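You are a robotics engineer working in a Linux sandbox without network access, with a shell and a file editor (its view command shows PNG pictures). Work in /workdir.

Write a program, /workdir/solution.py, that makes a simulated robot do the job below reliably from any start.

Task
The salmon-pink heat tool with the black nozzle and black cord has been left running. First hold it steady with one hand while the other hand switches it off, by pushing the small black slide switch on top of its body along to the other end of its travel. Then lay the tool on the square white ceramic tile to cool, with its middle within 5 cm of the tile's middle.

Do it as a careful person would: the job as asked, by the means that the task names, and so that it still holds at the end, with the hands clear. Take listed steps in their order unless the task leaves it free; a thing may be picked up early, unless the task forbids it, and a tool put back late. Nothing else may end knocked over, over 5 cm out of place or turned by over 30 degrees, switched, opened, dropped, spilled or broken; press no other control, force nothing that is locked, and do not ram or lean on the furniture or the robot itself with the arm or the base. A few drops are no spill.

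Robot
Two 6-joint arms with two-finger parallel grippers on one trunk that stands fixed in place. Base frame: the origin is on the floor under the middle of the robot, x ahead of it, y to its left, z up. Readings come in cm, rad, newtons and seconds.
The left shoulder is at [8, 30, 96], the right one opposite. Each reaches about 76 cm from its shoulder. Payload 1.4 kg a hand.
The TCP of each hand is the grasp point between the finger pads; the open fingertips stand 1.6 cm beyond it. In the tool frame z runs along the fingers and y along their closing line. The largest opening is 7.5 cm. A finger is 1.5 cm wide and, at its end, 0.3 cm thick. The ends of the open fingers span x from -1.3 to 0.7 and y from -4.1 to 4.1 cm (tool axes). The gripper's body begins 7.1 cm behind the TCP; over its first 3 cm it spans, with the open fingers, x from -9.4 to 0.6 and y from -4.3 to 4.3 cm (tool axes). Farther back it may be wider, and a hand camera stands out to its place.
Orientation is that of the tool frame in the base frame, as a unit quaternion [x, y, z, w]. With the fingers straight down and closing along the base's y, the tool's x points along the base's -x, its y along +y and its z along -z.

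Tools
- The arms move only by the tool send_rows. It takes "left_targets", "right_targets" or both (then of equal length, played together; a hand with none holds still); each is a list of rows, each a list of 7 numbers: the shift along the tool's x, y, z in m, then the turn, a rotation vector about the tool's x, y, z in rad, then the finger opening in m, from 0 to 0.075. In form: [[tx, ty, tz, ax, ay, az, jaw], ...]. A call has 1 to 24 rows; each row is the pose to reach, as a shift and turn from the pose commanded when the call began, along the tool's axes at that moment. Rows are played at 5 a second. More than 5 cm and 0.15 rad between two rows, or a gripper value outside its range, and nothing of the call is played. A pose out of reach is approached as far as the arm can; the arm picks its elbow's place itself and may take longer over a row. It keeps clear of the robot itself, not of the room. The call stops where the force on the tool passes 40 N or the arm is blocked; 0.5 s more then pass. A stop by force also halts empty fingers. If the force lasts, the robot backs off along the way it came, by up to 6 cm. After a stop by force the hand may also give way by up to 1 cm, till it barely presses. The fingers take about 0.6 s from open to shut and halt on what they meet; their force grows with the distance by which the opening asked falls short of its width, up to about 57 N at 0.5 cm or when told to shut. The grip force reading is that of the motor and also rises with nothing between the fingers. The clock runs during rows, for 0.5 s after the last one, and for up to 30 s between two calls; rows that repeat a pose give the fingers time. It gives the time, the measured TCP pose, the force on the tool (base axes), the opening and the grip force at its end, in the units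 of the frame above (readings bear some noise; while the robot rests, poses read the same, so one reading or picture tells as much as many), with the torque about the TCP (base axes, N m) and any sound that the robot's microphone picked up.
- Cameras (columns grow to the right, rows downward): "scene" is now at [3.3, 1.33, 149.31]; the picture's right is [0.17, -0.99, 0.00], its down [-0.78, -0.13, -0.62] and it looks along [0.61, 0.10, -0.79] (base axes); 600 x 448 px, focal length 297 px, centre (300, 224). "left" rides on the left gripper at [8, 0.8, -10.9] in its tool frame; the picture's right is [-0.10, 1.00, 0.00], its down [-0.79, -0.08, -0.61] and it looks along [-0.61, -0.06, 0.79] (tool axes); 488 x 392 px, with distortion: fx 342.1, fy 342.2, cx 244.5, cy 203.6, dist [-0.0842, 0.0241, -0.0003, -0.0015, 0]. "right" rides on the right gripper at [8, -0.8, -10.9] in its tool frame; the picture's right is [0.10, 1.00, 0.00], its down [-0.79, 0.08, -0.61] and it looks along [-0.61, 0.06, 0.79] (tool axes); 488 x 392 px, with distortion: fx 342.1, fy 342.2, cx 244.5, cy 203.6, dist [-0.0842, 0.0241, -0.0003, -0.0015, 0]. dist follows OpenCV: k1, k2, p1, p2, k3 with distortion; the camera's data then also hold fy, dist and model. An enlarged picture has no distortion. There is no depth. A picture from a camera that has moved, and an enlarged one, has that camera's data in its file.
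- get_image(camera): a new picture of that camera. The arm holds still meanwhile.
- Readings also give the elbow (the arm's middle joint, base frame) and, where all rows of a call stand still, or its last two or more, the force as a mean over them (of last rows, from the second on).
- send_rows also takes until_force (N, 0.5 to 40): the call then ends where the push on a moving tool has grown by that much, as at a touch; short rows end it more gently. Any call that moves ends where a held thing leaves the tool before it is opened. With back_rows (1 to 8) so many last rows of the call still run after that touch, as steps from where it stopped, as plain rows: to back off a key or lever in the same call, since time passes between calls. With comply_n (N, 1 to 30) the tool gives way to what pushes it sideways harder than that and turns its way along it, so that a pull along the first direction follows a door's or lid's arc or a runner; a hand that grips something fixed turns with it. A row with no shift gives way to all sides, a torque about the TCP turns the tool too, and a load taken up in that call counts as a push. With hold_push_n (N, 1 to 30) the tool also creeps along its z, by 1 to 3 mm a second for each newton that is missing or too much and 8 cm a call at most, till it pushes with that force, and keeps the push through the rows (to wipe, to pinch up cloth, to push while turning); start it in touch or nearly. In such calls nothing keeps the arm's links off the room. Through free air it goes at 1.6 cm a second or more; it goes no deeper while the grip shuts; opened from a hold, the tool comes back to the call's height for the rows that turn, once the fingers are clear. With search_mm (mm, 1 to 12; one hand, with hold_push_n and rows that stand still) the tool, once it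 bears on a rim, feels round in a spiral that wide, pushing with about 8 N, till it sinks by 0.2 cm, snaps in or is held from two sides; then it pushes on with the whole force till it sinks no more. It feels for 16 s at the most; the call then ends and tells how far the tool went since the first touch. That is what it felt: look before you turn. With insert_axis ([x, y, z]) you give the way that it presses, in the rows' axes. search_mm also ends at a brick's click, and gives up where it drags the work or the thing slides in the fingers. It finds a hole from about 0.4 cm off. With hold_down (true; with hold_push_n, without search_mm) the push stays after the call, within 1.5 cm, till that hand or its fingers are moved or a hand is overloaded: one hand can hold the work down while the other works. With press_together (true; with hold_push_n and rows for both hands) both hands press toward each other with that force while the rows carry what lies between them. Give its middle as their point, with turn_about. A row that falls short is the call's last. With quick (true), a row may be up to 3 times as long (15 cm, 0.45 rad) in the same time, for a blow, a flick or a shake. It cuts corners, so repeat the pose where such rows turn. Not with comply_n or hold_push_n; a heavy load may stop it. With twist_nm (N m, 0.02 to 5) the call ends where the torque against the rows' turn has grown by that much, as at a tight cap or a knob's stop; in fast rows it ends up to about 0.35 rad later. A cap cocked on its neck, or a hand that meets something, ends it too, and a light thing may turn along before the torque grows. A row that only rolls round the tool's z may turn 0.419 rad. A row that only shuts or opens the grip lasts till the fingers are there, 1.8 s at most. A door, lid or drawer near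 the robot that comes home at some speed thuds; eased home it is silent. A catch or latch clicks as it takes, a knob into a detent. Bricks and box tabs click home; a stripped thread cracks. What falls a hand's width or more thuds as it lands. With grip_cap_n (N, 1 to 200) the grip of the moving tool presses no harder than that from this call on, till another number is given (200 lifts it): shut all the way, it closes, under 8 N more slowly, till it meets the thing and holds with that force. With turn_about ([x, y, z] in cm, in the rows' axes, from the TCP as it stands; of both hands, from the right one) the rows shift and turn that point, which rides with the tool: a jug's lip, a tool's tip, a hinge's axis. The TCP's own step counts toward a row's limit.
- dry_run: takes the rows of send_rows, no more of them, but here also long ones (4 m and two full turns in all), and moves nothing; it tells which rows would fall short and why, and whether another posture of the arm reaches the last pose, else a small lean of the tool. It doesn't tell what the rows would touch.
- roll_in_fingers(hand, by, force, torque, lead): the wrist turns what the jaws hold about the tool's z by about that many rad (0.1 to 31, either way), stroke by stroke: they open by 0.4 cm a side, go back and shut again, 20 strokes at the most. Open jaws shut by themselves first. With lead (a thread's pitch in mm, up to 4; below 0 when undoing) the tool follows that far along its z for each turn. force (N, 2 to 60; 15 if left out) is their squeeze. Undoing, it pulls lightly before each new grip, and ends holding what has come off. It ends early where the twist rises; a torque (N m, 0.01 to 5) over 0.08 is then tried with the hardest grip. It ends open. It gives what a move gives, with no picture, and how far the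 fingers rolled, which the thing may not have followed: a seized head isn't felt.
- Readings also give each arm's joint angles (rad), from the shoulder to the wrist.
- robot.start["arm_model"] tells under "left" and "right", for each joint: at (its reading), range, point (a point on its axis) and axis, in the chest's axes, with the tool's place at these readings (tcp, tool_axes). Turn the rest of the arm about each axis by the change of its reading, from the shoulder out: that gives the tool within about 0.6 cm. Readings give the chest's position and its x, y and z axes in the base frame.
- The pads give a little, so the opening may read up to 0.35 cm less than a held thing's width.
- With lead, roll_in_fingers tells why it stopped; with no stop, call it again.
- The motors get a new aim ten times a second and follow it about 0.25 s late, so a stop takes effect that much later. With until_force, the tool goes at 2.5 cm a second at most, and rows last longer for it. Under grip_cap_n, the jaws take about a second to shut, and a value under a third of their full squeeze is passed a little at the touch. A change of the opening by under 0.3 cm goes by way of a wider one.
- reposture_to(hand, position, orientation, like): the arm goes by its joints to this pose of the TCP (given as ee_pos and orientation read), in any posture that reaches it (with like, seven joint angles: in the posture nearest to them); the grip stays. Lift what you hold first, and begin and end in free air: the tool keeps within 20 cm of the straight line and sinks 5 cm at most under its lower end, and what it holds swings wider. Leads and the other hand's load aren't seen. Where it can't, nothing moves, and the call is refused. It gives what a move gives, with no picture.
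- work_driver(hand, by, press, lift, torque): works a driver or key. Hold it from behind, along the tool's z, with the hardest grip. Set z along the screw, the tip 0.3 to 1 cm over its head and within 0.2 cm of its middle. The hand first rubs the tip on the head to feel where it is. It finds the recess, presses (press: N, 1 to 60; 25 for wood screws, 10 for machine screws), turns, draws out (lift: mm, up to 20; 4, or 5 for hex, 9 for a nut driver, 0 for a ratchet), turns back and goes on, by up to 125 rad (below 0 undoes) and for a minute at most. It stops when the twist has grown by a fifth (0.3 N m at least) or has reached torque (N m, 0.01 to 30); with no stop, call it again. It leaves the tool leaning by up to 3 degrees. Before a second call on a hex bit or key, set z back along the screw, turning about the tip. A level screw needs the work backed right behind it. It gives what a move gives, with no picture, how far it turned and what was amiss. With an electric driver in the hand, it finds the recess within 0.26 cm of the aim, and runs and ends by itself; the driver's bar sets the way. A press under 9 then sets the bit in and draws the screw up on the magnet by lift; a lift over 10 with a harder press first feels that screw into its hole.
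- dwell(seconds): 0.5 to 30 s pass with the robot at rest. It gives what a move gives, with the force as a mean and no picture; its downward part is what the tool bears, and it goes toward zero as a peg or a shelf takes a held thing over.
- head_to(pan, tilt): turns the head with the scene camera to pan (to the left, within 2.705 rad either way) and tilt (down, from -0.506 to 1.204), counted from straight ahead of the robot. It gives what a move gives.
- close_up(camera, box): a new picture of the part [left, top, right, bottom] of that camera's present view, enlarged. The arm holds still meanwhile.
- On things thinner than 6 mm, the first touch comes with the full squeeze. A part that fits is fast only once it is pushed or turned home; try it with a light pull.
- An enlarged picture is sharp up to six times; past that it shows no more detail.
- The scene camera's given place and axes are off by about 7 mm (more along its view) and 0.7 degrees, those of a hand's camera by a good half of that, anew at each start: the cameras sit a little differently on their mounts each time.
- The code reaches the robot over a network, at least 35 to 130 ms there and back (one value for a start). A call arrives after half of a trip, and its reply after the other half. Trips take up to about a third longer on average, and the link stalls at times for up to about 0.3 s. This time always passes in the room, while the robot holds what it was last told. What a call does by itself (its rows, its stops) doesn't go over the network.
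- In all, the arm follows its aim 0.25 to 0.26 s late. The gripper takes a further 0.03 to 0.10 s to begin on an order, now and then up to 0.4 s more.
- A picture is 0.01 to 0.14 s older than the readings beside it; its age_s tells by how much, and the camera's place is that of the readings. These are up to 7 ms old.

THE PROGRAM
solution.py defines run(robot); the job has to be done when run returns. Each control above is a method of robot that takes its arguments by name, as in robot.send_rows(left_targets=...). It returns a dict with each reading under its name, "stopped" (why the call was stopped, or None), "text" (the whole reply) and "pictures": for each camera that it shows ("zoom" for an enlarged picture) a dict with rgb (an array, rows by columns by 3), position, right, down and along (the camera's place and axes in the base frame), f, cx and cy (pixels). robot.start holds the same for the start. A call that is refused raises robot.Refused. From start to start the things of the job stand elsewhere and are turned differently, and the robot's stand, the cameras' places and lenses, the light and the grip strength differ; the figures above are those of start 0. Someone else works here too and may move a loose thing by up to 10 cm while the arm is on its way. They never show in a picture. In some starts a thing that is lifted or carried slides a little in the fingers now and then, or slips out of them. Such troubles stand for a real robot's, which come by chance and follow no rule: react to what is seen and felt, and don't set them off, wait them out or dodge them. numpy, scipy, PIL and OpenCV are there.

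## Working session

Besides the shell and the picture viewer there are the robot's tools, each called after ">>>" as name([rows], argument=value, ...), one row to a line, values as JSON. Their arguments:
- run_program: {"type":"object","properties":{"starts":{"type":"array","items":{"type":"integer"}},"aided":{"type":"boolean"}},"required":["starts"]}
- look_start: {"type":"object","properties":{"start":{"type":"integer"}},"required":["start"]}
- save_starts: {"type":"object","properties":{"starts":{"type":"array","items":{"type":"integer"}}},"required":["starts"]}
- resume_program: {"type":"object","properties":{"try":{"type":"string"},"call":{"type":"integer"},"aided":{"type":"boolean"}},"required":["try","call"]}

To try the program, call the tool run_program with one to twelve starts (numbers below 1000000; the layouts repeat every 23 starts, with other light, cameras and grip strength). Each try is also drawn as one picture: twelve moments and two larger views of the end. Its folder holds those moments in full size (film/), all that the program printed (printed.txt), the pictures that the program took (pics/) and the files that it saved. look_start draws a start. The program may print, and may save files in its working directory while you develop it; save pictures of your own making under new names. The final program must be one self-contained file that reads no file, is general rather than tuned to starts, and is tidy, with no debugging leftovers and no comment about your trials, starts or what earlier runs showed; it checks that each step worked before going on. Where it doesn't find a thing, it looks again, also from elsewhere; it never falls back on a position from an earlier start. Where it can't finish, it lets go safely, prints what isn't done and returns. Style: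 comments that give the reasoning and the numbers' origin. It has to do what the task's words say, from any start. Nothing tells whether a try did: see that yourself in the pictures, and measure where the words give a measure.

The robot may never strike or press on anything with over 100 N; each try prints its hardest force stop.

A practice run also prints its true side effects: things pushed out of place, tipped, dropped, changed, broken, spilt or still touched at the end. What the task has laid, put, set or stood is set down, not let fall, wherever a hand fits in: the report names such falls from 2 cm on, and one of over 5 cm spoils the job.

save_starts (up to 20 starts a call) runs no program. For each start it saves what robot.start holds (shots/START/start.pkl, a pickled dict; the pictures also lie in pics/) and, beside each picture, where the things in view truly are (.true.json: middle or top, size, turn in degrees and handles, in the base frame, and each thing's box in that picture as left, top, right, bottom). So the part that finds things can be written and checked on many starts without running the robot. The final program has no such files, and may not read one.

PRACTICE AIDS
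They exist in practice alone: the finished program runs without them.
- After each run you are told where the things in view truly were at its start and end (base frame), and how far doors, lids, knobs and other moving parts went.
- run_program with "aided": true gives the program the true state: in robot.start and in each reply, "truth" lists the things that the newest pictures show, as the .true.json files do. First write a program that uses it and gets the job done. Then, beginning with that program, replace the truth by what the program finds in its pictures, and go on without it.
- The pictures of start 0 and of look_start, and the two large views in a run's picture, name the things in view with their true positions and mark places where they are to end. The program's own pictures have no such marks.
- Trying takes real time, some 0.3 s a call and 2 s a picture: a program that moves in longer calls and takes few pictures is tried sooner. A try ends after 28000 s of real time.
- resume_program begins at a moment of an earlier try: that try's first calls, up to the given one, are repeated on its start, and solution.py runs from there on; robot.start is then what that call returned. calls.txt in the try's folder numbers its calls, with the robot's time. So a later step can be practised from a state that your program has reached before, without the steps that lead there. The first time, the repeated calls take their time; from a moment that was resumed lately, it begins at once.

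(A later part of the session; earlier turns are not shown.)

View /workdir/dev/m.png

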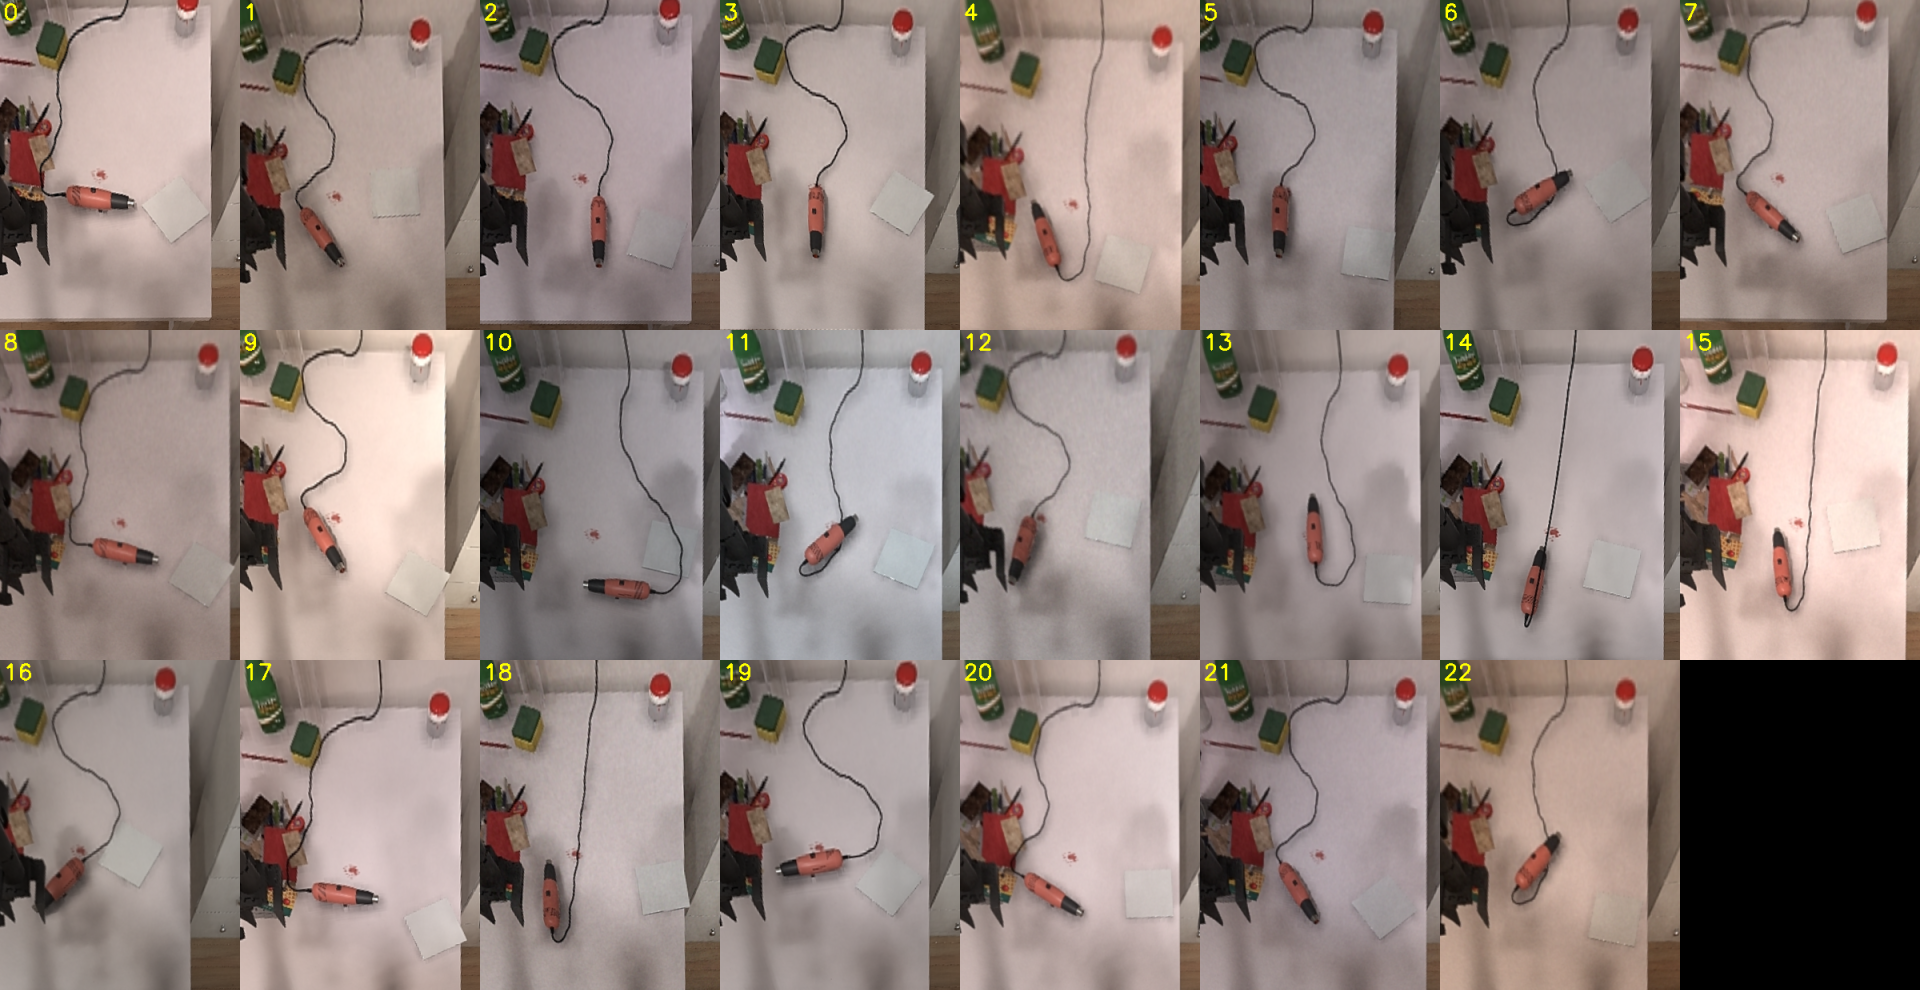

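```bash
cd /workdir; ls; ls src dev runs; cat dev/build.sh; cat src/a_head.py
```

```text
__pycache__
dev
pics
runs
shots
solution.py
src
start0
dev:
base.py
build.sh
e1.py
e2.py
e3.py
hook.py
m.png
m0.png
m1.png
m2.png
m3.png
mont.py
t1.py
t2.py
t3.py
t4.py
t5.py
t6.py
t7.py
t8.py
t9.py
tp.py
tv.py
tv2.py
tv3.py
tv4.py

runs:
003_start0
004_start17
005_start17
006_start0
006_start1
006_start10
006_start12
006_start14
006_start15
006_start16
006_start19
006_start22
006_start27
006_start6
006_start9
007_start1
007_start17
008_start0
008_start10
008_start14
008_start3
008_start4
008_start6
009_start16

src:
a_head.py
b_vision.py
c_arm.py
d_plan.py
e_job.py
#!/bin/sh
cd /workdir
cat src/a_head.py src/b_vision.py src/c_arm.py src/d_plan.py src/e_job.py > solution.py
[ "$1" = dev ] && cat dev/hook.py >> solution.py
python3 -m py_compile solution.py && wc -l solution.py
"""Switch off the heat tool and lay it on the ceramic tile.

The left hand takes the tool by the rear of its barrel and holds it down on the table at a
place that both arms reach. The right hand slides the switch back with its shut fingertips.
The left hand then carries the tool to the tile. Where the tool lies so that its rear cannot
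be taken, the left hand first turns it by its middle and sets it down again.

Lengths are in cm and angles in rad unless a name says otherwise. Poses are 4 x 4 matrices.
The heat tool's frame has its origin at the tool's middle, x along its axis toward the cord
and z up.
"""
import itertools
from collections import namedtuple

import cv2
import numpy as np
from scipy.spatial.transform import Rotation

# ---------------------------------------------------------------- the things of the job

# Outline of the heat tool as (x, radius), measured in an enlarged side view.
BODY = np.array([(-4.0, 1.95), (-3.65, 2.08), (-2.0, 2.26), (-0.15, 2.4), (7.35, 2.4),
                 (8.85, 1.95), (9.55, 0.8)])
NOZZLE = np.array([(-9.15, 1.42), (-7.55, 1.72), (-4.0, 1.87)])
RADIUS = 2.4
HALF_LENGTH = 10.7
# The switch is a block on top of the barrel. Its middle travels 0.9 cm: it runs the tool
# at the nozzle's end of the travel and stops it at the cord's end.
SWITCH_BOX = ((-0.62, 0.62), (-0.5, 0.5), (2.55, 3.05))
SWITCH_ON, SWITCH_OFF = 1.0, 1.9
TILE_SIDE, TILE_THICKNESS = 15.0, 0.7
# The table's height only sets the plane in which the head camera searches. Every grasp
# and every set-down goes by what the hand's own camera and joints measure.
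TABLE_Z = 76.0
# The part of the table that the arms reach, as x and y ranges.
WORK_AREA = ((28.0, 88.0), (-35.0, 45.0))


class Setback(Exception):
    """A step did not work; the hands let go and the job is taken up from a fresh look."""


def cheapest(entries):
    """The (cost, thing) pair of least finite cost, or (infinity, None)."""
    return min([(np.inf, None), *entries], key=lambda entry: entry[0])


# ---------------------------------------------------------------- poses

def turn(x=0.0, y=0.0, z=0.0):
    """The pose that only turns, by this rotation vector."""
    pose = np.eye(4)
    pose[:3, :3] = cv2.Rodrigues(np.array([x, y, z], float))[0]
    return pose


def shift(x=0.0, y=0.0, z=0.0):
    pose = np.eye(4)
    pose[:3, 3] = x, y, z
    return pose


def apply(pose, points):
    return np.asarray(points, float) @ pose[:3, :3].T + pose[:3, 3]


def invert(pose):
    result = np.eye(4)
    result[:3, :3] = pose[:3, :3].T
    result[:3, 3] = -pose[:3, :3].T @ pose[:3, 3]
    return result


def rotation_vector(pose):
    return Rotation.from_matrix(pose[:3, :3]).as_rotvec()


def wrap(angle):
    return (angle + np.pi) % (2 * np.pi) - np.pi


def heading(pose):
    return np.arctan2(pose[1, 0], pose[0, 0])


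def lying(x, y, z, yaw):
    """The pose of the heat tool lying level."""
    return shift(x, y, z) @ turn(z=yaw)


def upright(pose):
    """The same axis and middle, rolled about the axis till z points up."""
    return shift(*pose[:3, 3]) @ turn(z=heading(pose)) @ turn(y=-np.arcsin(pose[2, 0]))


def levelled(pose, x=0.0):
    """The level pose that has the same heading and the same point at x on its axis."""
    return lying(*apply(pose, (x, 0, 0)), heading(pose)) @ shift(x=-x)


def distance(a, b):
    """The level distance between the origins of two poses."""
    return float(np.linalg.norm(a[:2, 3] - b[:2, 3]))
```

```bash
cd /workdir; cat src/b_vision.py
```

```text
# ---------------------------------------------------------------- seeing

class View:
    """A picture with its camera. `offset` moves the camera to where it truly sits."""

    def __init__(self, picture, offset=(0.0, 0.0, 0.0)):
        self.origin = np.asarray(picture["position"], float) + offset
        self.axes = np.array([picture[key] for key in ("right", "down", "along")], float)
        self.f = picture["f"]
        self.matrix = np.array([[self.f, 0, picture["cx"]],
                                [0, picture.get("fy", self.f), picture["cy"]], [0, 0, 1]], float)
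        self.dist = np.asarray(picture.get("dist", np.zeros(5)), float)
        rgb = cv2.GaussianBlur(picture["rgb"].astype(np.float32), (0, 0), 0.7)
        red, green, blue = cv2.split(rgb + 2)
        self.height, self.width = red.shape
        self.value = rgb.max(axis=2)
        # Colour ratios stay the same in light and shade. The log of red over green is 0.5 to
        # 0.7 on the tool's body and under 0.2 on the table. Wood and orange have less blue.
        self.redness = np.log(red / green)
        blueness = np.log(blue / green)
        self.salmon = ((self.redness > 0.36) & (self.redness < 0.95) & (blueness > -0.3)
                       & (blueness < 0.08) & (red > 30)).astype(np.float32)
        self.red_excess = red - green
        self.table_value = float(np.percentile(self.value, 80))

    def local(self, points):
        return (np.asarray(points, float) - self.origin) @ self.axes.T

    def project(self, points):
        local = self.local(points)
        depth = np.maximum(local[..., 2], 1.0)
        # The lens's formula folds back far outside the picture, hence the clip.
        x, y = (np.clip(local[..., i] / depth, -1.6, 1.6) if self.dist.any()
                else local[..., i] / depth for i in (0, 1))
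        k1, k2, p1, p2, _ = self.dist
        r2 = x * x + y * y
        gain = 1 + k1 * r2 + k2 * r2 * r2
        x, y = (x * gain + 2 * p1 * x * y + p2 * (r2 + 2 * x * x),
                y * gain + 2 * p2 * x * y + p1 * (r2 + 2 * y * y))
        return np.stack([x, y], -1) * np.diag(self.matrix)[:2] + self.matrix[:2, 2]

    def rays(self, pixels):
        pixels = np.asarray(pixels, float).reshape(-1, 1, 2)
        flat = cv2.undistortPoints(pixels, self.matrix, self.dist)[:, 0]
        return np.column_stack([flat, np.ones(len(flat))]) @ self.axes

    def shows(self, pixels, border=2):
        return ((pixels > border) & (pixels < (self.width - 1 - border,
                                               self.height - 1 - border))).all(axis=-1)

    @staticmethod
    def sample(channel, pixels):
        return cv2.remap(channel, pixels.astype(np.float32), None, cv2.INTER_LINEAR,
                         borderMode=cv2.BORDER_REPLICATE)

    def from_above(self, channels, xs, ys, z):
        """The channels laid onto the level plane at z (rows along x), and where it is seen."""
        grid = np.stack(np.broadcast_arrays(xs[:, None], ys[None, :], z), -1)
        pixels = self.project(grid)
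        return [self.sample(channel, pixels) for channel in channels], self.shows(pixels)


def search_tool(view):
    """Rough poses of the lying tool, best first: a salmon bar with a black end, and no
    salmon around it. That tells it from the red cards and the paint stain."""
    cell = 0.5
    xs, ys = (np.arange(low, high, cell) for low, high in WORK_AREA)
    z = TABLE_Z + RADIUS
    black = ((view.value < 0.45 * view.table_value) & (view.redness < 0.3)).astype(np.float32)
    (salmon, black), seen = view.from_above([view.salmon, black], xs, ys, z)
    salmon, black = salmon * seen, black * seen
    dx, dy = np.mgrid[-28:29, -28:29] * cell
    yaws = np.radians(np.arange(0, 360, 10))
    scores = []
    for yaw in yaws:
        along = dx * np.cos(yaw) + dy * np.sin(yaw)
        across = np.abs(dy * np.cos(yaw) - dx * np.sin(yaw))
        body = (along > -3.8) & (along < 9) & (across < 2)
        nozzle = (along > -8.8) & (along < -4.5) & (across < 1.4)
        around = (np.abs(along - 2.8) < 10) & (across < 5) & ((across > 3.4) | (along > 10.8)
                                                              | (along < -5.2))
        scores.append(cv2.filter2D(salmon, -1, body / body.sum() - around / around.sum())
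                      + 0.3 * cv2.filter2D(black, -1, nozzle / nozzle.sum()))
    scores = np.array(scores)
    poses = []
    while len(poses) < 3 and scores.max() > 0.55:
        k, i, j = np.unravel_index(scores.argmax(), scores.shape)
        poses.append(lying(xs[i], ys[j], z, yaws[k]))
        # The same place may come once more, with the tool the other way round.
        alike = np.abs(wrap(yaws - yaws[k])) < 2
        scores[alike, max(i - 16, 0):i + 16, max(j - 16, 0):j + 16] = 0
    return poses


def rings(profile, count=72):
    """Points on the rings of a body of revolution."""
    angles = np.linspace(0, 2 * np.pi, count, endpoint=False)
    return np.array([(x, r * np.cos(a), r * np.sin(a)) for x, r in profile for a in angles])


BODY_RINGS, NOZZLE_RINGS = rings(BODY), rings(NOZZLE)


def silhouette(view, pose, points):
    """Points about 0.25 cm apart on the outline of a convex part, each with its neighbour,
    in the tool's frame and in an order that keeps the part on one side."""
    local = view.local(apply(pose, points))
    flat = (local[:, :2] / np.maximum(local[:, 2:], 1.0)).astype(np.float32)
    hull = points[cv2.convexHull(flat * 1000, returnPoints=False)[:, 0]]
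    chain = []
    for a, b in zip(hull, np.roll(hull, -1, axis=0)):
        chain.extend(np.linspace(a, b, int(np.linalg.norm(b - a) / 0.25) + 1, endpoint=False))
    return np.array(chain), np.roll(chain, -1, axis=0)


SIDE, BORDER, NOZZLE_SIDE = range(3)


def expected_edges(view, pose):
    """Where the picture should show edges: points in the tool's frame, their outward
    normals in the picture and their kind."""
    eye = apply(invert(pose), view.origin)
    body, body_next = silhouette(view, pose, BODY_RINGS)
    nozzle, nozzle_next = silhouette(view, pose, NOZZLE_RINGS)
    side = body[:, 0] > BODY[0, 0] + 0.01
    free = (nozzle[:, 0] > NOZZLE[0, 0] + 0.01) & (nozzle[:, 0] < NOZZLE[-1, 0] - 0.8)
    # The near half of the ring where salmon meets black fixes the place along the axis.
    angles = np.arctan2(eye[2], eye[1]) + np.linspace(-0.9, 0.9, 25)
    ring = np.column_stack([np.full(25, BODY[0, 0]), BODY[0, 1] * np.cos(angles),
                            BODY[0, 1] * np.sin(angles)])
    # From behind, at under 14 degrees to the axis, the barrel's bulge hides that ring.
    ring_seen = np.full(24, np.hypot(*eye[1:]) - RADIUS > 0.25 * (eye[0] - BODY[0, 0]))
    points = np.vstack([body[side], ring[:-1][ring_seen], nozzle[free]])
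    following = np.vstack([body_next[side], ring[1:][ring_seen], nozzle_next[free]])
    kinds = np.repeat([SIDE, BORDER, NOZZLE_SIDE], [side.sum(), ring_seen.sum(), free.sum()])
    inner = np.array([(3.0, 0, 0), (3.0, 0, 0), (-6.0, 0, 0)])[kinds]
    pixels = view.project(apply(pose, points))
    tangents = view.project(apply(pose, following)) - pixels
    normals = tangents[:, ::-1] * (1, -1) / (np.linalg.norm(tangents, axis=1)[:, None] + 1e-9)
    normals *= np.sign(np.sum(normals * (pixels - view.project(apply(pose, inner))), 1))[:, None]
    return points, normals, kinds


def find_edges(view, pixels, normals, kinds, reach):
    """For each expected edge, how many pixels along its normal the picture shows it, and
    whether it shows it at all within `reach` pixels."""
    span, depth = int(reach) + 2, 4
    steps = np.arange(-span - depth, span + depth + 1)
    lines = pixels[:, None] + steps[None, :, None] * normals[:, None]
    excess, value, salmon = (view.sample(channel, lines)
                             for channel in (view.red_excess, view.value, view.salmon))

    def both_sides(profile, near, far):
        columns = np.arange(depth, len(steps) - depth)
        return [np.mean([profile[:, columns + sign * k] for k in range(near, far + 1)], axis=0)
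                for sign in (-1, 1)]

    excess_in, excess_out = both_sides(excess, 1, 2)
    sharp_in, sharp_out = both_sides(value, 1, 2)
    value_in, value_out = both_sides(value, 3, 4)
    salmon_in, salmon_out = both_sides(salmon, 2, 4)
    black_out = value_out < 0.55 * value_in
    leaves_salmon = (salmon_in > 0.6) & (salmon_out < 0.4)
    kind = kinds[:, None]
    # Black beside the barrel is a finger or the cord, which may hide the true outline.
    fits = np.where(kind == NOZZLE_SIDE, (value_in < 0.6 * value_out) & (salmon_in < 0.4)
                    & (salmon_out < 0.4), leaves_salmon & (black_out == (kind == BORDER)))
    fits &= view.shows(lines[:, depth:-depth], depth)
    strength = np.where(kind == NOZZLE_SIDE, sharp_out - sharp_in, excess_in - excess_out)
    peak = np.zeros_like(fits)
    peak[:, 1:-1] = (strength[:, 1:-1] >= strength[:, :-2]) & (strength[:, 1:-1] > strength[:, 2:])
    offsets = steps[depth:-depth]
    merit = fits * peak * strength * np.exp(-0.5 * (offsets / reach) ** 2)
    best = np.clip(merit.argmax(axis=1), 1, len(offsets) - 2)
    rows = np.arange(len(best))
    left, middle, right = (strength[rows, best + k] for k in (-1, 0, 1))
    fraction = 0.5 * (right - left) / np.maximum(2 * middle - left - right, 1e-6)
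    return offsets[best] + np.clip(fraction, -0.5, 0.5), merit.max(axis=1) > 3


def fit_tool(view, guess, height_spread, reach=2.5, yaw_spread=0.2):
    """The tool's pose, fitted to its outline from a guess up to `reach` cm off, or None.
    The known thickness gives the distance; the guess only settles what the picture leaves
    open, as when the tool is seen end-on."""
    def moved(change):
        return shift(*change[:3]) @ guess @ turn(0, change[3], change[4])

    spread = np.array([3.0, 3.0, height_spread, 0.07, yaw_spread])
    change = np.zeros(5)
    for search in [s for s in (2.5, 2.5, 1.5, 1.5, 0.8, 0.8, 0.4, 0.4, 0.25, 0.25) if s <= reach]:
        points, normals, kinds = expected_edges(view, moved(change))
        world = apply(moved(change), points)
        pixels = view.project(world)
        size = np.maximum(view.local(world)[:, 2], 1.0) / view.f
        found, valid = find_edges(view, pixels, normals, kinds, max(search / np.median(size), 3))
        if valid.sum() < 20:
            return None
        slopes = np.column_stack([
            np.sum((view.project(apply(moved(change + 1e-3 * unit), points)) - pixels)
                   * normals, axis=1) * size / 1e-3 for unit in np.eye(5)])
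        error, step = found * size, np.zeros(5)
        for _ in range(6):
            weights = valid / (1 + ((error - slopes @ step) / (0.25 * search)) ** 2) ** 2
            # Neighbouring points err alike, so each counts as if it were good to 0.3 cm only.
            weighted = slopes.T * weights / 0.3 ** 2
            step = np.linalg.solve(weighted @ slopes + np.diag(spread ** -2),
                                   weighted @ error - change / spread ** 2)
        change += step
    agree = valid & (np.abs(error - slopes @ step) < np.maximum(0.1, size))
    in_picture = view.shows(pixels) & (kinds != NOZZLE_SIDE)
    if np.sum(agree & in_picture) < max(25, 0.3 * in_picture.sum()):
        return None
    return upright(moved(change))


def barrel_mask(view, pose):
    mask = np.zeros(view.value.shape, np.uint8)
    outline = cv2.convexHull(np.round(view.project(apply(pose, BODY_RINGS))).astype(np.int32))
    return cv2.fillConvexPoly(mask, outline, 1) > 0


def mismatch(view, pose):
    """How ill the barrel at this pose covers the salmon patch, from 0 up: table that shows
    within it plus salmon that runs on beyond it. Dark fingers may hide any part."""
    barrel, salmon = barrel_mask(view, pose), view.salmon > 0
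    if np.sum(barrel & salmon) < 0.25 * barrel.sum() + 20:
        return 1.0
    bare = barrel & (view.redness < 0.25) & (view.value > 0.55 * view.table_value)
    longer = barrel_mask(view, pose @ shift(x=-4)) | barrel_mask(view, pose @ shift(x=4))
    return float(bare.sum() + np.sum(salmon & longer & ~barrel)) / barrel.sum()


def locate_tool(view, guess, height_spread):
    """The tool's pose from a guess up to about 4 cm off, or None. The barrel's sides also fit
    when it is shifted along its axis, so several fits are made and the best cover wins."""
    fits = [fit_tool(view, guess @ shift(along, across), height_spread)
            for along, across in itertools.product((0, -2.5, 2.5), (0, -2.5, 2.5))]
    ranked = [(mismatch(view, pose), pose) for pose in fits if pose is not None]
    # True fits leave under 0.05; a fit that is 2 cm off leaves 0.1 to 0.2.
    return cheapest(entry for entry in ranked if entry[0] < 0.1)[1]


def find_switch(view, pose):
    """The switch's place along the axis and its roll from the top, or None if it is hidden.
    A block is tried at each place; black on the salmon speaks for it, anything light against."""
    on_body = barrel_mask(view, pose)
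    paint = on_body & (view.salmon > 0)
    if paint.sum() < 50:
        return None
    black = ((view.red_excess < 0.5 * np.median(view.red_excess[paint]))
             & (view.value < 0.8 * np.median(view.value[paint])))
    evidence = np.where(black, np.where(on_body, 1.0, 0.4), -1.0)
    block = np.array(list(itertools.product(*SWITCH_BOX)))

    def match(x, roll):
        corners = view.project(apply(pose @ turn(x=roll), block + (x, 0, 0)))
        if not view.shows(corners, 1).all():
            return -np.inf, 0.0
        low, high = np.floor(corners.min(axis=0)).astype(int), corners.max(axis=0).astype(int) + 2
        mask = np.zeros((high - low)[::-1], np.uint8)
        cv2.fillConvexPoly(mask, cv2.convexHull(((corners - low) * 16).astype(np.int32)), 1,
                           shift=4)
        patch = evidence[low[1]:high[1], low[0]:high[0]][mask > 0]
        return patch.mean(), np.mean(patch > 0)

    # Only the side that faces the camera is searched: the black foot lies opposite the switch.
    eye = apply(invert(pose), view.origin)
    rolls = np.arctan2(-eye[1], eye[2]) + np.arange(-1.3, 1.31, 0.07)
    places = np.arange(SWITCH_ON - 0.6, SWITCH_OFF + 0.7, 0.2)
    x, roll = max(itertools.product(places, rolls), key=lambda p: match(*p)[0])
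    fine = itertools.product(x + np.arange(-0.24, 0.25, 0.04), roll + np.arange(-0.1, 0.11, 0.02))
    x, roll = max(fine, key=lambda p: match(*p)[0])
    score, share = match(x, roll)
    return (float(x), float(roll)) if score > 0.25 and share > 0.7 else None


def find_tile(view):
    """The tile's pose (its top's middle) or None. White on white, it shows by being about
    5 % less red than the table and by the dark line around it. Each side is judged by itself,
    so that the arm, the tool or the table's edge may spoil one of them."""
    cell = 0.25
    middle = np.mean(WORK_AREA, axis=1)
    offsets = np.arange(-180, 181) * cell
    z = TABLE_Z + TILE_THICKNESS
    (redness, light), seen = view.from_above([view.redness, np.log(view.value + 2)],
                                             middle[0] + offsets, middle[1] + offsets, z)
    white = seen & (light > np.log(0.4 * view.table_value)) & (redness < 0.3)
    layers = np.dstack([redness, light, white]).astype(np.float32)
    half, length = int(TILE_SIDE / 2 / cell), int((TILE_SIDE - 1.5) / cell) | 1
    best = (0.0, None)
    for degrees in range(0, 90, 3):
        spin = cv2.getRotationMatrix2D((180, 180), degrees, 1)
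        redness, light, white = cv2.split(cv2.warpAffine(layers, spin, (361, 361)))
        sides = []
        for axis, sign in itertools.product((0, 1), (1, -1)):
            def at(image, cm):
                return np.roll(image, -sign * round(cm / cell), axis)

            usable = (at(white, -0.5) > 0.9) & (at(white, -1.5) > 0.9)
            tint = (at(redness, 1) + at(redness, 1.5) - at(redness, -0.5) - at(redness, -1)) / 2
            tint = np.clip(tint / 0.05, -1, 1) * (at(white, 1.25) > 0.9)
            line = np.clip((at(light, -0.5) - np.minimum(at(light, 0.25), at(light, 0.5))) / 0.1,
                           -1, 1) * (at(white, 0.5) > 0.9)
            edge = cv2.blur(usable * (0.6 * tint + 0.4 * line), (length, 1) if axis == 0
                            else (1, length))
            sides.append(np.roll(edge, -sign * half, axis))
        score = np.mean(np.sort(sides, axis=0) * np.array([1, 1.5, 1, 0.5])[:, None, None], axis=0)
        row, column = np.unravel_index(score.argmax(), score.shape)
        if score[row, column] > best[0]:
            column_0, row_0 = cv2.invertAffineTransform(spin) @ (column, row, 1)
            place = middle + (np.array([row_0, column_0]) - 180) * cell
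            best = (score[row, column], lying(*place, z, -np.radians(degrees)))
    return best[1] if best[0] > 0.3 else None


# The corner of each open fingertip that is outermost in the hand's picture, in the hand's
# frame: from the gripper's given measures, rounded off by a millimetre.
FINGERTIPS = np.array([(0.65, -3.9, 1.5), (0.65, 3.9, 1.5)])


def mount_error(view, hand):
    """How far the hand's camera sits from its given place, in the hand's frame, or None.
    The two open fingertips are a known length apart, which fixes all three directions."""
    tips = []
    for column, row in view.project(apply(hand, FINGERTIPS)).astype(int):
        left, top = column - 40, row - 40
        window = view.value[top:top + 90, left:left + 80]
        finger, ground = np.percentile(window[-12:], 10), np.median(window[:40])
        if ground < 2 * finger:
            return None
        _, labels = cv2.connectedComponents((window < 0.55 * finger + 0.45 * ground)
                                            .astype(np.uint8))
        rows, columns = np.nonzero(labels == 1 + np.bincount(labels[-1])[1:].argmax())
        tips.append((left + columns[rows < rows.min() + 4].mean(), top + rows.min()))
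    first, second = view.rays(tips) @ hand[:3, :3]
    span = FINGERTIPS[1] - FINGERTIPS[0]
    ranges = np.linalg.lstsq(np.column_stack([-first, second]), span, rcond=None)[0]
    misfit = np.linalg.norm(ranges[1] * second - ranges[0] * first - span)
    camera = FINGERTIPS.mean(axis=0) - (ranges[0] * first + ranges[1] * second) / 2
    error = camera - apply(invert(hand), view.origin)
    return error if misfit < 0.15 and np.linalg.norm(error) < 2.2 else None
```

```bash
cd /workdir; cat src/c_arm.py; cat src/d_plan.py
```

```text
# ---------------------------------------------------------------- the arms

# Links and limits, taken from the robot's arm model. The six joints are the azimuth, the
# shoulder, the elbow's bend from straight, and the wrist's pitch, tilt and spin.
SHOULDERS = {"left": np.array([6.0, 30.0, 96.0]), "right": np.array([6.0, -30.0, 96.0])}
SHOULDER_LINK, UPPER_ARM, FOREARM, WRIST_LINK = 2.0, 26.39, 25.23, 7.4
FOREARM_KINK = 0.24
WRIST = np.array([-4.39, 0.0, -16.64])
WRIST_LIMITS = np.array([1.536, 1.536, 2.059])
DOWN = np.diag([-1.0, 1.0, -1.0, 1.0])
OPEN = 7.5
# Parked out here, the hands hide nothing of the work from the head camera.
PARK = {"left": shift(30, 44, 95) @ turn(z=0.5) @ DOWN,
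        "right": shift(32, -36, 95) @ turn(z=-0.2) @ DOWN}
BARE_VIEWS = {"left": [PARK["left"]] + [shift(28, y, 93) @ DOWN for y in (30, 20, 10)],
              "right": [shift(x, y, 93) @ DOWN for x, y in ((36, -12), (28, -8), (28, 0), (32, -4))]}


def solve_arm(side, pose):
    """The joints nearest to this pose of the hand, and how much room they leave to the arm's
    limits, in cm (0.08 rad counts as 1 cm; below 0 the pose is out of reach)."""
    x, y, z = apply(pose, WRIST) - SHOULDERS[side]
    azimuth = np.arctan2(y, x)
    local = turn(z=-azimuth) @ pose @ DOWN
    lean = -np.arctan2(local[0, 2], local[2, 2])
    out = np.hypot(x, y) - SHOULDER_LINK - WRIST_LINK * np.sin(lean)
    up = z + WRIST_LINK * np.cos(lean)
    slack = UPPER_ARM + FOREARM - np.hypot(out, up)
    span = UPPER_ARM + FOREARM - max(slack, 0.2)
    bend = np.arccos(max((span ** 2 - UPPER_ARM ** 2 - FOREARM ** 2)
                         / (2 * UPPER_ARM * FOREARM), -1))
    shoulder = np.arctan2(out, up) - np.arctan2(FOREARM * np.sin(bend),
                                                UPPER_ARM + FOREARM * np.cos(bend))
    wrist = np.array([np.pi - lean - shoulder - bend - FOREARM_KINK, -np.arcsin(local[1, 2]),
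                      np.arctan2(local[1, 0], local[1, 1])])
    room = min(slack, np.min(WRIST_LIMITS - np.abs(wrist)) / 0.08)
    wrist = np.clip(wrist, 0.02 - WRIST_LIMITS, WRIST_LIMITS - 0.02)
    return np.array([azimuth, shoulder, bend, *wrist]), room


def hand_pose(side, joints):
    azimuth, shoulder, bend, pitch, tilt, spin = joints
    lean = np.pi - shoulder - bend - FOREARM_KINK - pitch
    out = (SHOULDER_LINK + UPPER_ARM * np.sin(shoulder) + FOREARM * np.sin(shoulder + bend)
           + WRIST_LINK * np.sin(lean))
    up = (UPPER_ARM * np.cos(shoulder) + FOREARM * np.cos(shoulder + bend)
          - WRIST_LINK * np.cos(lean))
    return (shift(*SHOULDERS[side]) @ turn(z=azimuth) @ shift(out, 0, up) @ turn(y=-lean)
            @ turn(x=tilt) @ turn(z=spin) @ DOWN @ shift(*-WRIST))


class Arm:
    """One arm. It keeps the pose last commanded, since the rows of a call count from there."""

    def __init__(self, robot, side):
        self.robot, self.side = robot, side
        self.read(robot.start)
        self.command, self.jaw = self.pose, OPEN
        self.clicked = False
        self.camera_error = None
        self.camera_estimates = []
        self.calibrate(robot.start["pictures"][side])

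    def read(self, reply):
        self.pose = shift(*reply[f"{self.side}_ee_pos"])
        self.pose[:3, :3] = Rotation.from_quat(reply[f"{self.side}_orientation"]).as_matrix()
        self.width = reply[f"{self.side}_width"]

    def play(self, poses):
        """Send these poses as rows. Sixteen to a call keep its whole turn small enough for
        the rotation vectors of neighbouring rows to stay within the allowed step."""
        for first in range(0, len(poses), 16):
            batch = poses[first:first + 16]
            steps = [invert(self.command) @ pose for pose in batch]
            rows = [[*map(float, step[:3, 3] / 100), *map(float, rotation_vector(step)),
                     self.jaw / 100] for step in steps]
            reply = self.robot.send_rows(**{f"{self.side}_targets": rows})
            self.read(reply)
            self.clicked |= "click" in reply["text"]
            self.command = batch[-1]
            if reply["stopped"] or "out of reach" in reply["text"]:
                self.command = self.pose
                raise Setback(f"the {self.side} arm stopped: {reply['stopped'] or 'out of reach'}")

    def follow(self, path, step):
        """Go along path(0 to 1) by at most `step` cm a row, 0.03 rad counting as 1 cm. The last
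        row is repeated, so that the arm is at rest for the readings and for a picture."""
        samples = [path(t) for t in np.linspace(0, 1, 21)]
        changes = [invert(a) @ b for a, b in zip(samples, samples[1:])]
        length = 20 * max(max(np.linalg.norm(change[:3, 3]),
                              np.linalg.norm(rotation_vector(change)) / 0.03) for change in changes)
        times = np.linspace(0, 1, int(length / step) + 2)[1:]
        self.play([path(t) for t in (*times, 1)])

    def straight(self, goal, step=1.5):
        """Move in a straight line, as far as the joints allow."""
        start = self.command
        change = invert(start) @ goal

        def path(t):
            pose = start @ shift(*t * change[:3, 3]) @ turn(*t * rotation_vector(change))
            return hand_pose(self.side, solve_arm(self.side, pose)[0])

        self.follow(path, step)

    def nudge(self, offset, step=1.0):
        self.straight(shift(*offset) @ self.command, step)

    def settle(self, goal):
        """The soft joints stop up to 1 cm short, so what the readings miss is added on."""
        self.straight(goal)
        for _ in range(3):
            miss = goal[:3, 3] - self.pose[:3, 3]
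            if np.linalg.norm(miss) < 0.35:
                break
            self.nudge(np.clip(miss, -1, 1))

    def travel(self, goal):
        """A long move through free air. It goes by the joints, so all of it is within reach,
        and the shoulder first lifts the hand to about 17 cm above the table."""
        def raised(pose):
            lift = max(TABLE_Z + 17 - pose[2, 3], 0) / 45
            return solve_arm(self.side, pose)[0] - (0, lift, 0, 0, 0, 0)

        stops = [solve_arm(self.side, self.command)[0], raised(self.command), raised(goal),
                 solve_arm(self.side, goal)[0]]
        for a, b in zip(stops, stops[1:]):
            if np.abs(b - a).max() > 0.005:
                self.follow(lambda t, a=a, b=b: hand_pose(self.side, a + t * (b - a)), 3.2)

    def touch(self, direction, limit):
        """Go on along this direction till the hand stops following, and tell whether it did.
        The arm gives about 2.5 N for each cm that it is held back, far less than the friction
        in its force readings, so the position is the better sense of touch."""
        for _ in range(int(limit / 0.5)):
            before = self.pose[:3, 3]
            self.nudge(0.5 * np.asarray(direction))
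            if (self.pose[:3, 3] - before) @ direction < 0.2:
                return True
        return False

    def fingers(self, opening):
        self.jaw = opening
        self.play([self.command] * 3)

    def picture(self):
        return self.robot.get_image(camera=self.side)["pictures"][self.side]

    def view(self):
        return View(self.picture(), self.pose[:3, :3] @ self.camera_error)

    def calibrate(self, picture):
        """Take the camera's mounting error as known once two pictures agree on it."""
        error = mount_error(View(picture), self.pose)
        if error is not None:
            for earlier in self.camera_estimates:
                if np.linalg.norm(error - earlier) < 0.4:
                    self.camera_error = (error + earlier) / 2
            self.camera_estimates.append(error)

    def prepare_camera(self):
        """Show the open fingertips against the bare front of the table till the camera's
        place is known. Failing that, the given place has to do."""
        for pose in BARE_VIEWS[self.side]:
            if self.camera_error is None:
                self.travel(pose)
                self.calibrate(self.picture())
        if self.camera_error is None:
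            self.camera_error = np.median(self.camera_estimates or [np.zeros(3)], axis=0)


# ---------------------------------------------------------------- planning

# The tool is carried this high: clear of the tile and the cord, yet with little way to fall.
CARRY_HEIGHT = 2.8
# Its weight pulls the hand down by about this much.
SAG = 1.6
PUSH_LEAN = np.radians(40)
# The middle of the shut fingertips' end, in the hand's frame.
SHUT_TIP = np.array([-0.3, 0.0, 1.6])
CORD_END, NOZZLE_END = 1, -1

Move = namedtuple("Move", "side grasp goal")


def grasp_pose(x, camera_end, lean_degrees, roll_degrees):
    """A hand's pose in the tool's frame: astride the barrel at x, its camera toward one end,
    leaning toward that end and rolled about the barrel. Rolled, it takes the barrel less deep,
    so that the lower finger clears the table."""
    lean, roll = np.radians([lean_degrees, roll_degrees])
    return (turn(x=roll) @ shift(x, 0, 0.2 + 1.8 * abs(roll))
            @ turn(z=np.pi if camera_end == CORD_END else 0) @ turn(y=-lean) @ DOWN)


# Grasps as (cost, pose); a cost of 1 weighs as much as 1 cm less room for the arm. The holding
# grasps lean back from the barrel's rear, which leaves the switch free for the other hand.
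HOLDING_GRASPS = [(abs(lean - 38) / 8 + abs(roll) / 8, grasp_pose(6, CORD_END, lean, roll))
                  for lean in (35, 40, 45, 50) for roll in (0, -10, 10)]
# Past 35 degrees toward the nozzle, the camera would come down on it.
GRASPS = [(abs(x - 2) / 3 + abs(lean - 10) / 25 + (roll / 14) ** 2, grasp_pose(x, end, lean, roll))
          for end, most in ((CORD_END, 50), (NOZZLE_END, 35)) for lean in range(-10, most + 1, 5)
          for x in (-1.5, 2, 5) for roll in (0, -10, 10, -20, 20)]


def backed_off(grasp, height, aside=0.0):
    """The grasp drawn off the barrel by this height, and moved toward its camera's end."""
    outward = -grasp[:3, 2] * (0, 1, 1)
    offset = height * outward / np.linalg.norm(outward) + (aside * np.sign(grasp[0, 0]), 0, 0)
    return shift(*offset) @ grasp


def pusher(x, height, tilt):
    """The right hand's pose in the tool's frame with its shut fingertips over the axis at x.
    They point down and toward the cord like a chisel, with their broad side to the switch."""
    return (shift(x, 0, height) @ turn(x=tilt) @ turn(y=-PUSH_LEAN) @ turn(z=-np.pi / 2) @ DOWN
            @ shift(*-SHUT_TIP))


def strain(side, poses):
    """The cost of working near the arm's limits: none with 2.5 cm of room in all these poses."""
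    room = min(solve_arm(side, pose)[1] for pose in poses)
    return np.inf if room < 0.4 else 1.5 * max(2.5 - room, 0)


def grasp_strain(side, tool, grasp):
    return strain(side, [shift(z=z) @ tool @ grasp for z in (0, CARRY_HEIGHT + SAG)])


def pusher_tilt(tool):
    """The cost and the angle of the right hand's best sideways tilt at this tool."""
    return cheapest((abs(tilt + 0.1) / 0.15
                     + strain("right", [tool @ pusher(x, h, tilt) for x, h in ((-3, 8), (4, 2))]),
                     tilt) for tilt in np.radians([-5, -10, -15, -20]))


def unwound(pose):
    """The heading, counted so that no turn between two headings winds the cord around the
    tool: the cord's end always swings by way of the wall, or of the left."""
    return wrap(heading(pose) - 0.7) + 0.7


def between(start, goal, t):
    """The level pose on the way from start (t = 0) to goal (t = 1)."""
    return lying(*(1 - t) * start[:3, 3] + t * goal[:3, 3],
                 (1 - t) * unwound(start) + t * unwound(goal))


def way(start, goal):
    """How far the tool's ends move between two poses, roughly."""
    return distance(start, goal) + HALF_LENGTH * abs(unwound(goal) - unwound(start))


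def gap_to_tile(tool, tile, xs):
    points = apply(invert(tile) @ tool, [(x, 0, 0) for x in xs])[:, :2]
    return np.linalg.norm(np.maximum(np.abs(points) - TILE_SIDE / 2, 0), axis=1).min() - RADIUS


def work_cost(pose, tile):
    """How ill a place suits for switching off. The tool has to lie across in front of the
    robot, beside the tile, with both arms at ease; nearer than 51 cm the cord grows taut."""
    if abs(heading(pose) - 1.6) > 0.45 or gap_to_tile(pose, tile, (-4, 0, 4, 9)) < 1.5:
        return np.inf
    return (pusher_tilt(pose)[0] + 0.6 * max(2.5 - gap_to_tile(pose, tile, (-10.7, -7)), 0)
            + 0.12 * max(51 - pose[0, 3], 0) + 0.1 * max(pose[1, 3] - 11, 0))


def regrasp_cost(pose):
    """How ill a place suits for taking the tool by its rear. Once let go, the tool may swing
    on its foot by about 15 degrees, its cord's end toward the wall."""
    swung = pose @ turn(z=-0.26)
    return min(cost + min(grasp_strain("left", swung, grasp), 6) + grasp_strain("left", pose, grasp)
               for cost, grasp in HOLDING_GRASPS)


def work_places(tool, tile):
    """Places for switching off as (cost, pose), among them the one where the tool lies."""
    poses = [lying(x, y, tool[2, 3], np.radians(yaw)) for x in range(44, 57, 2)
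             for y in range(0, 23, 2) for yaw in (75, 85, 95, 105)]
    return [(work_cost(tool, tile) - 1.5, tool)] + [(work_cost(pose, tile), pose) for pose in poses]


def tile_places(tile):
    """Places on the tile as (cost, pose). Lying across, the tool leaves its cord slack. Where
    an arm's reach ends, up to 2 of the 5 cm allowed are given up toward its shoulder."""
    middle = tile[:3, 3] + (0, 0, RADIUS)
    ways = [(shoulder - middle) * (1, 1, 0) for shoulder in SHOULDERS.values()]
    shorts = [np.zeros(3)] + [cm * v / np.linalg.norm(v) for cm in (1, 2) for v in ways]
    return [(1.5 * np.linalg.norm(short) + abs(yaw - 80) / 35,
             lying(*middle + short, np.radians(yaw)))
            for short in shorts for yaw in range(-90, 181, 10)]


def best_place(side, tool, grasp, places, bound=np.inf):
    """The cheapest of these places that the tool can be carried to, as (cost, pose)."""
    best = (bound, None)
    for cost, goal in sorted(places, key=lambda place: place[0]):
        if cost >= best[0]:
            break
        cost += way(tool, goal) / 40 + grasp_strain(side, goal, grasp)
        if cost < best[0] and all(grasp_strain(side, between(tool, goal, t), grasp) < np.inf
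                                  for t in np.arange(1, 8) / 8):
            best = (cost, goal)
    return best


def best_move(sides, tool, grasps, places):
    """The cheapest way to take the tool to one of these places, or None."""
    picks = [(cost + grasp_strain(side, tool, grasp), side, grasp)
             for side in sides for cost, grasp in grasps]
    least, move = np.inf, None
    for cost, side, grasp in sorted(picks, key=lambda pick: pick[0]):
        if cost >= least:
            break
        rest, goal = best_place(side, tool, grasp, places, least - cost)
        if goal is not None:
            least, move = cost + rest, Move(side, grasp, goal)
    return move


HOLD, DELIVER, RESTAGE = "hold it for switching off", "lay it on the tile", "take it anew"


def plan(tool, tile, running):
    """The purpose of the next grasp and its move. If no grasp serves the next step of the job
    directly, the tool is first brought to a place from which one does."""
    places = work_places(tool, tile)
    if running:
        # A grasp that also reaches the tile saves taking the tool anew, which counts as 6.
        grasps = [(cost + best_place("left", tool, grasp, tile_places(tile), 6)[0], grasp)
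                  for cost, grasp in HOLDING_GRASPS]
        purpose, move = HOLD, best_move(["left"], tool, grasps, places)
    else:
        purpose, move = DELIVER, best_move(SHOULDERS, tool, GRASPS, tile_places(tile))
    if move is None:
        places = [(cost + regrasp_cost(pose), pose) for cost, pose in places[1:] if cost < np.inf]
        purpose, move = RESTAGE, best_move(SHOULDERS, tool, GRASPS, places)
    if move is None:
        raise Setback("no grasp reaches the tool")
    return purpose, move
```

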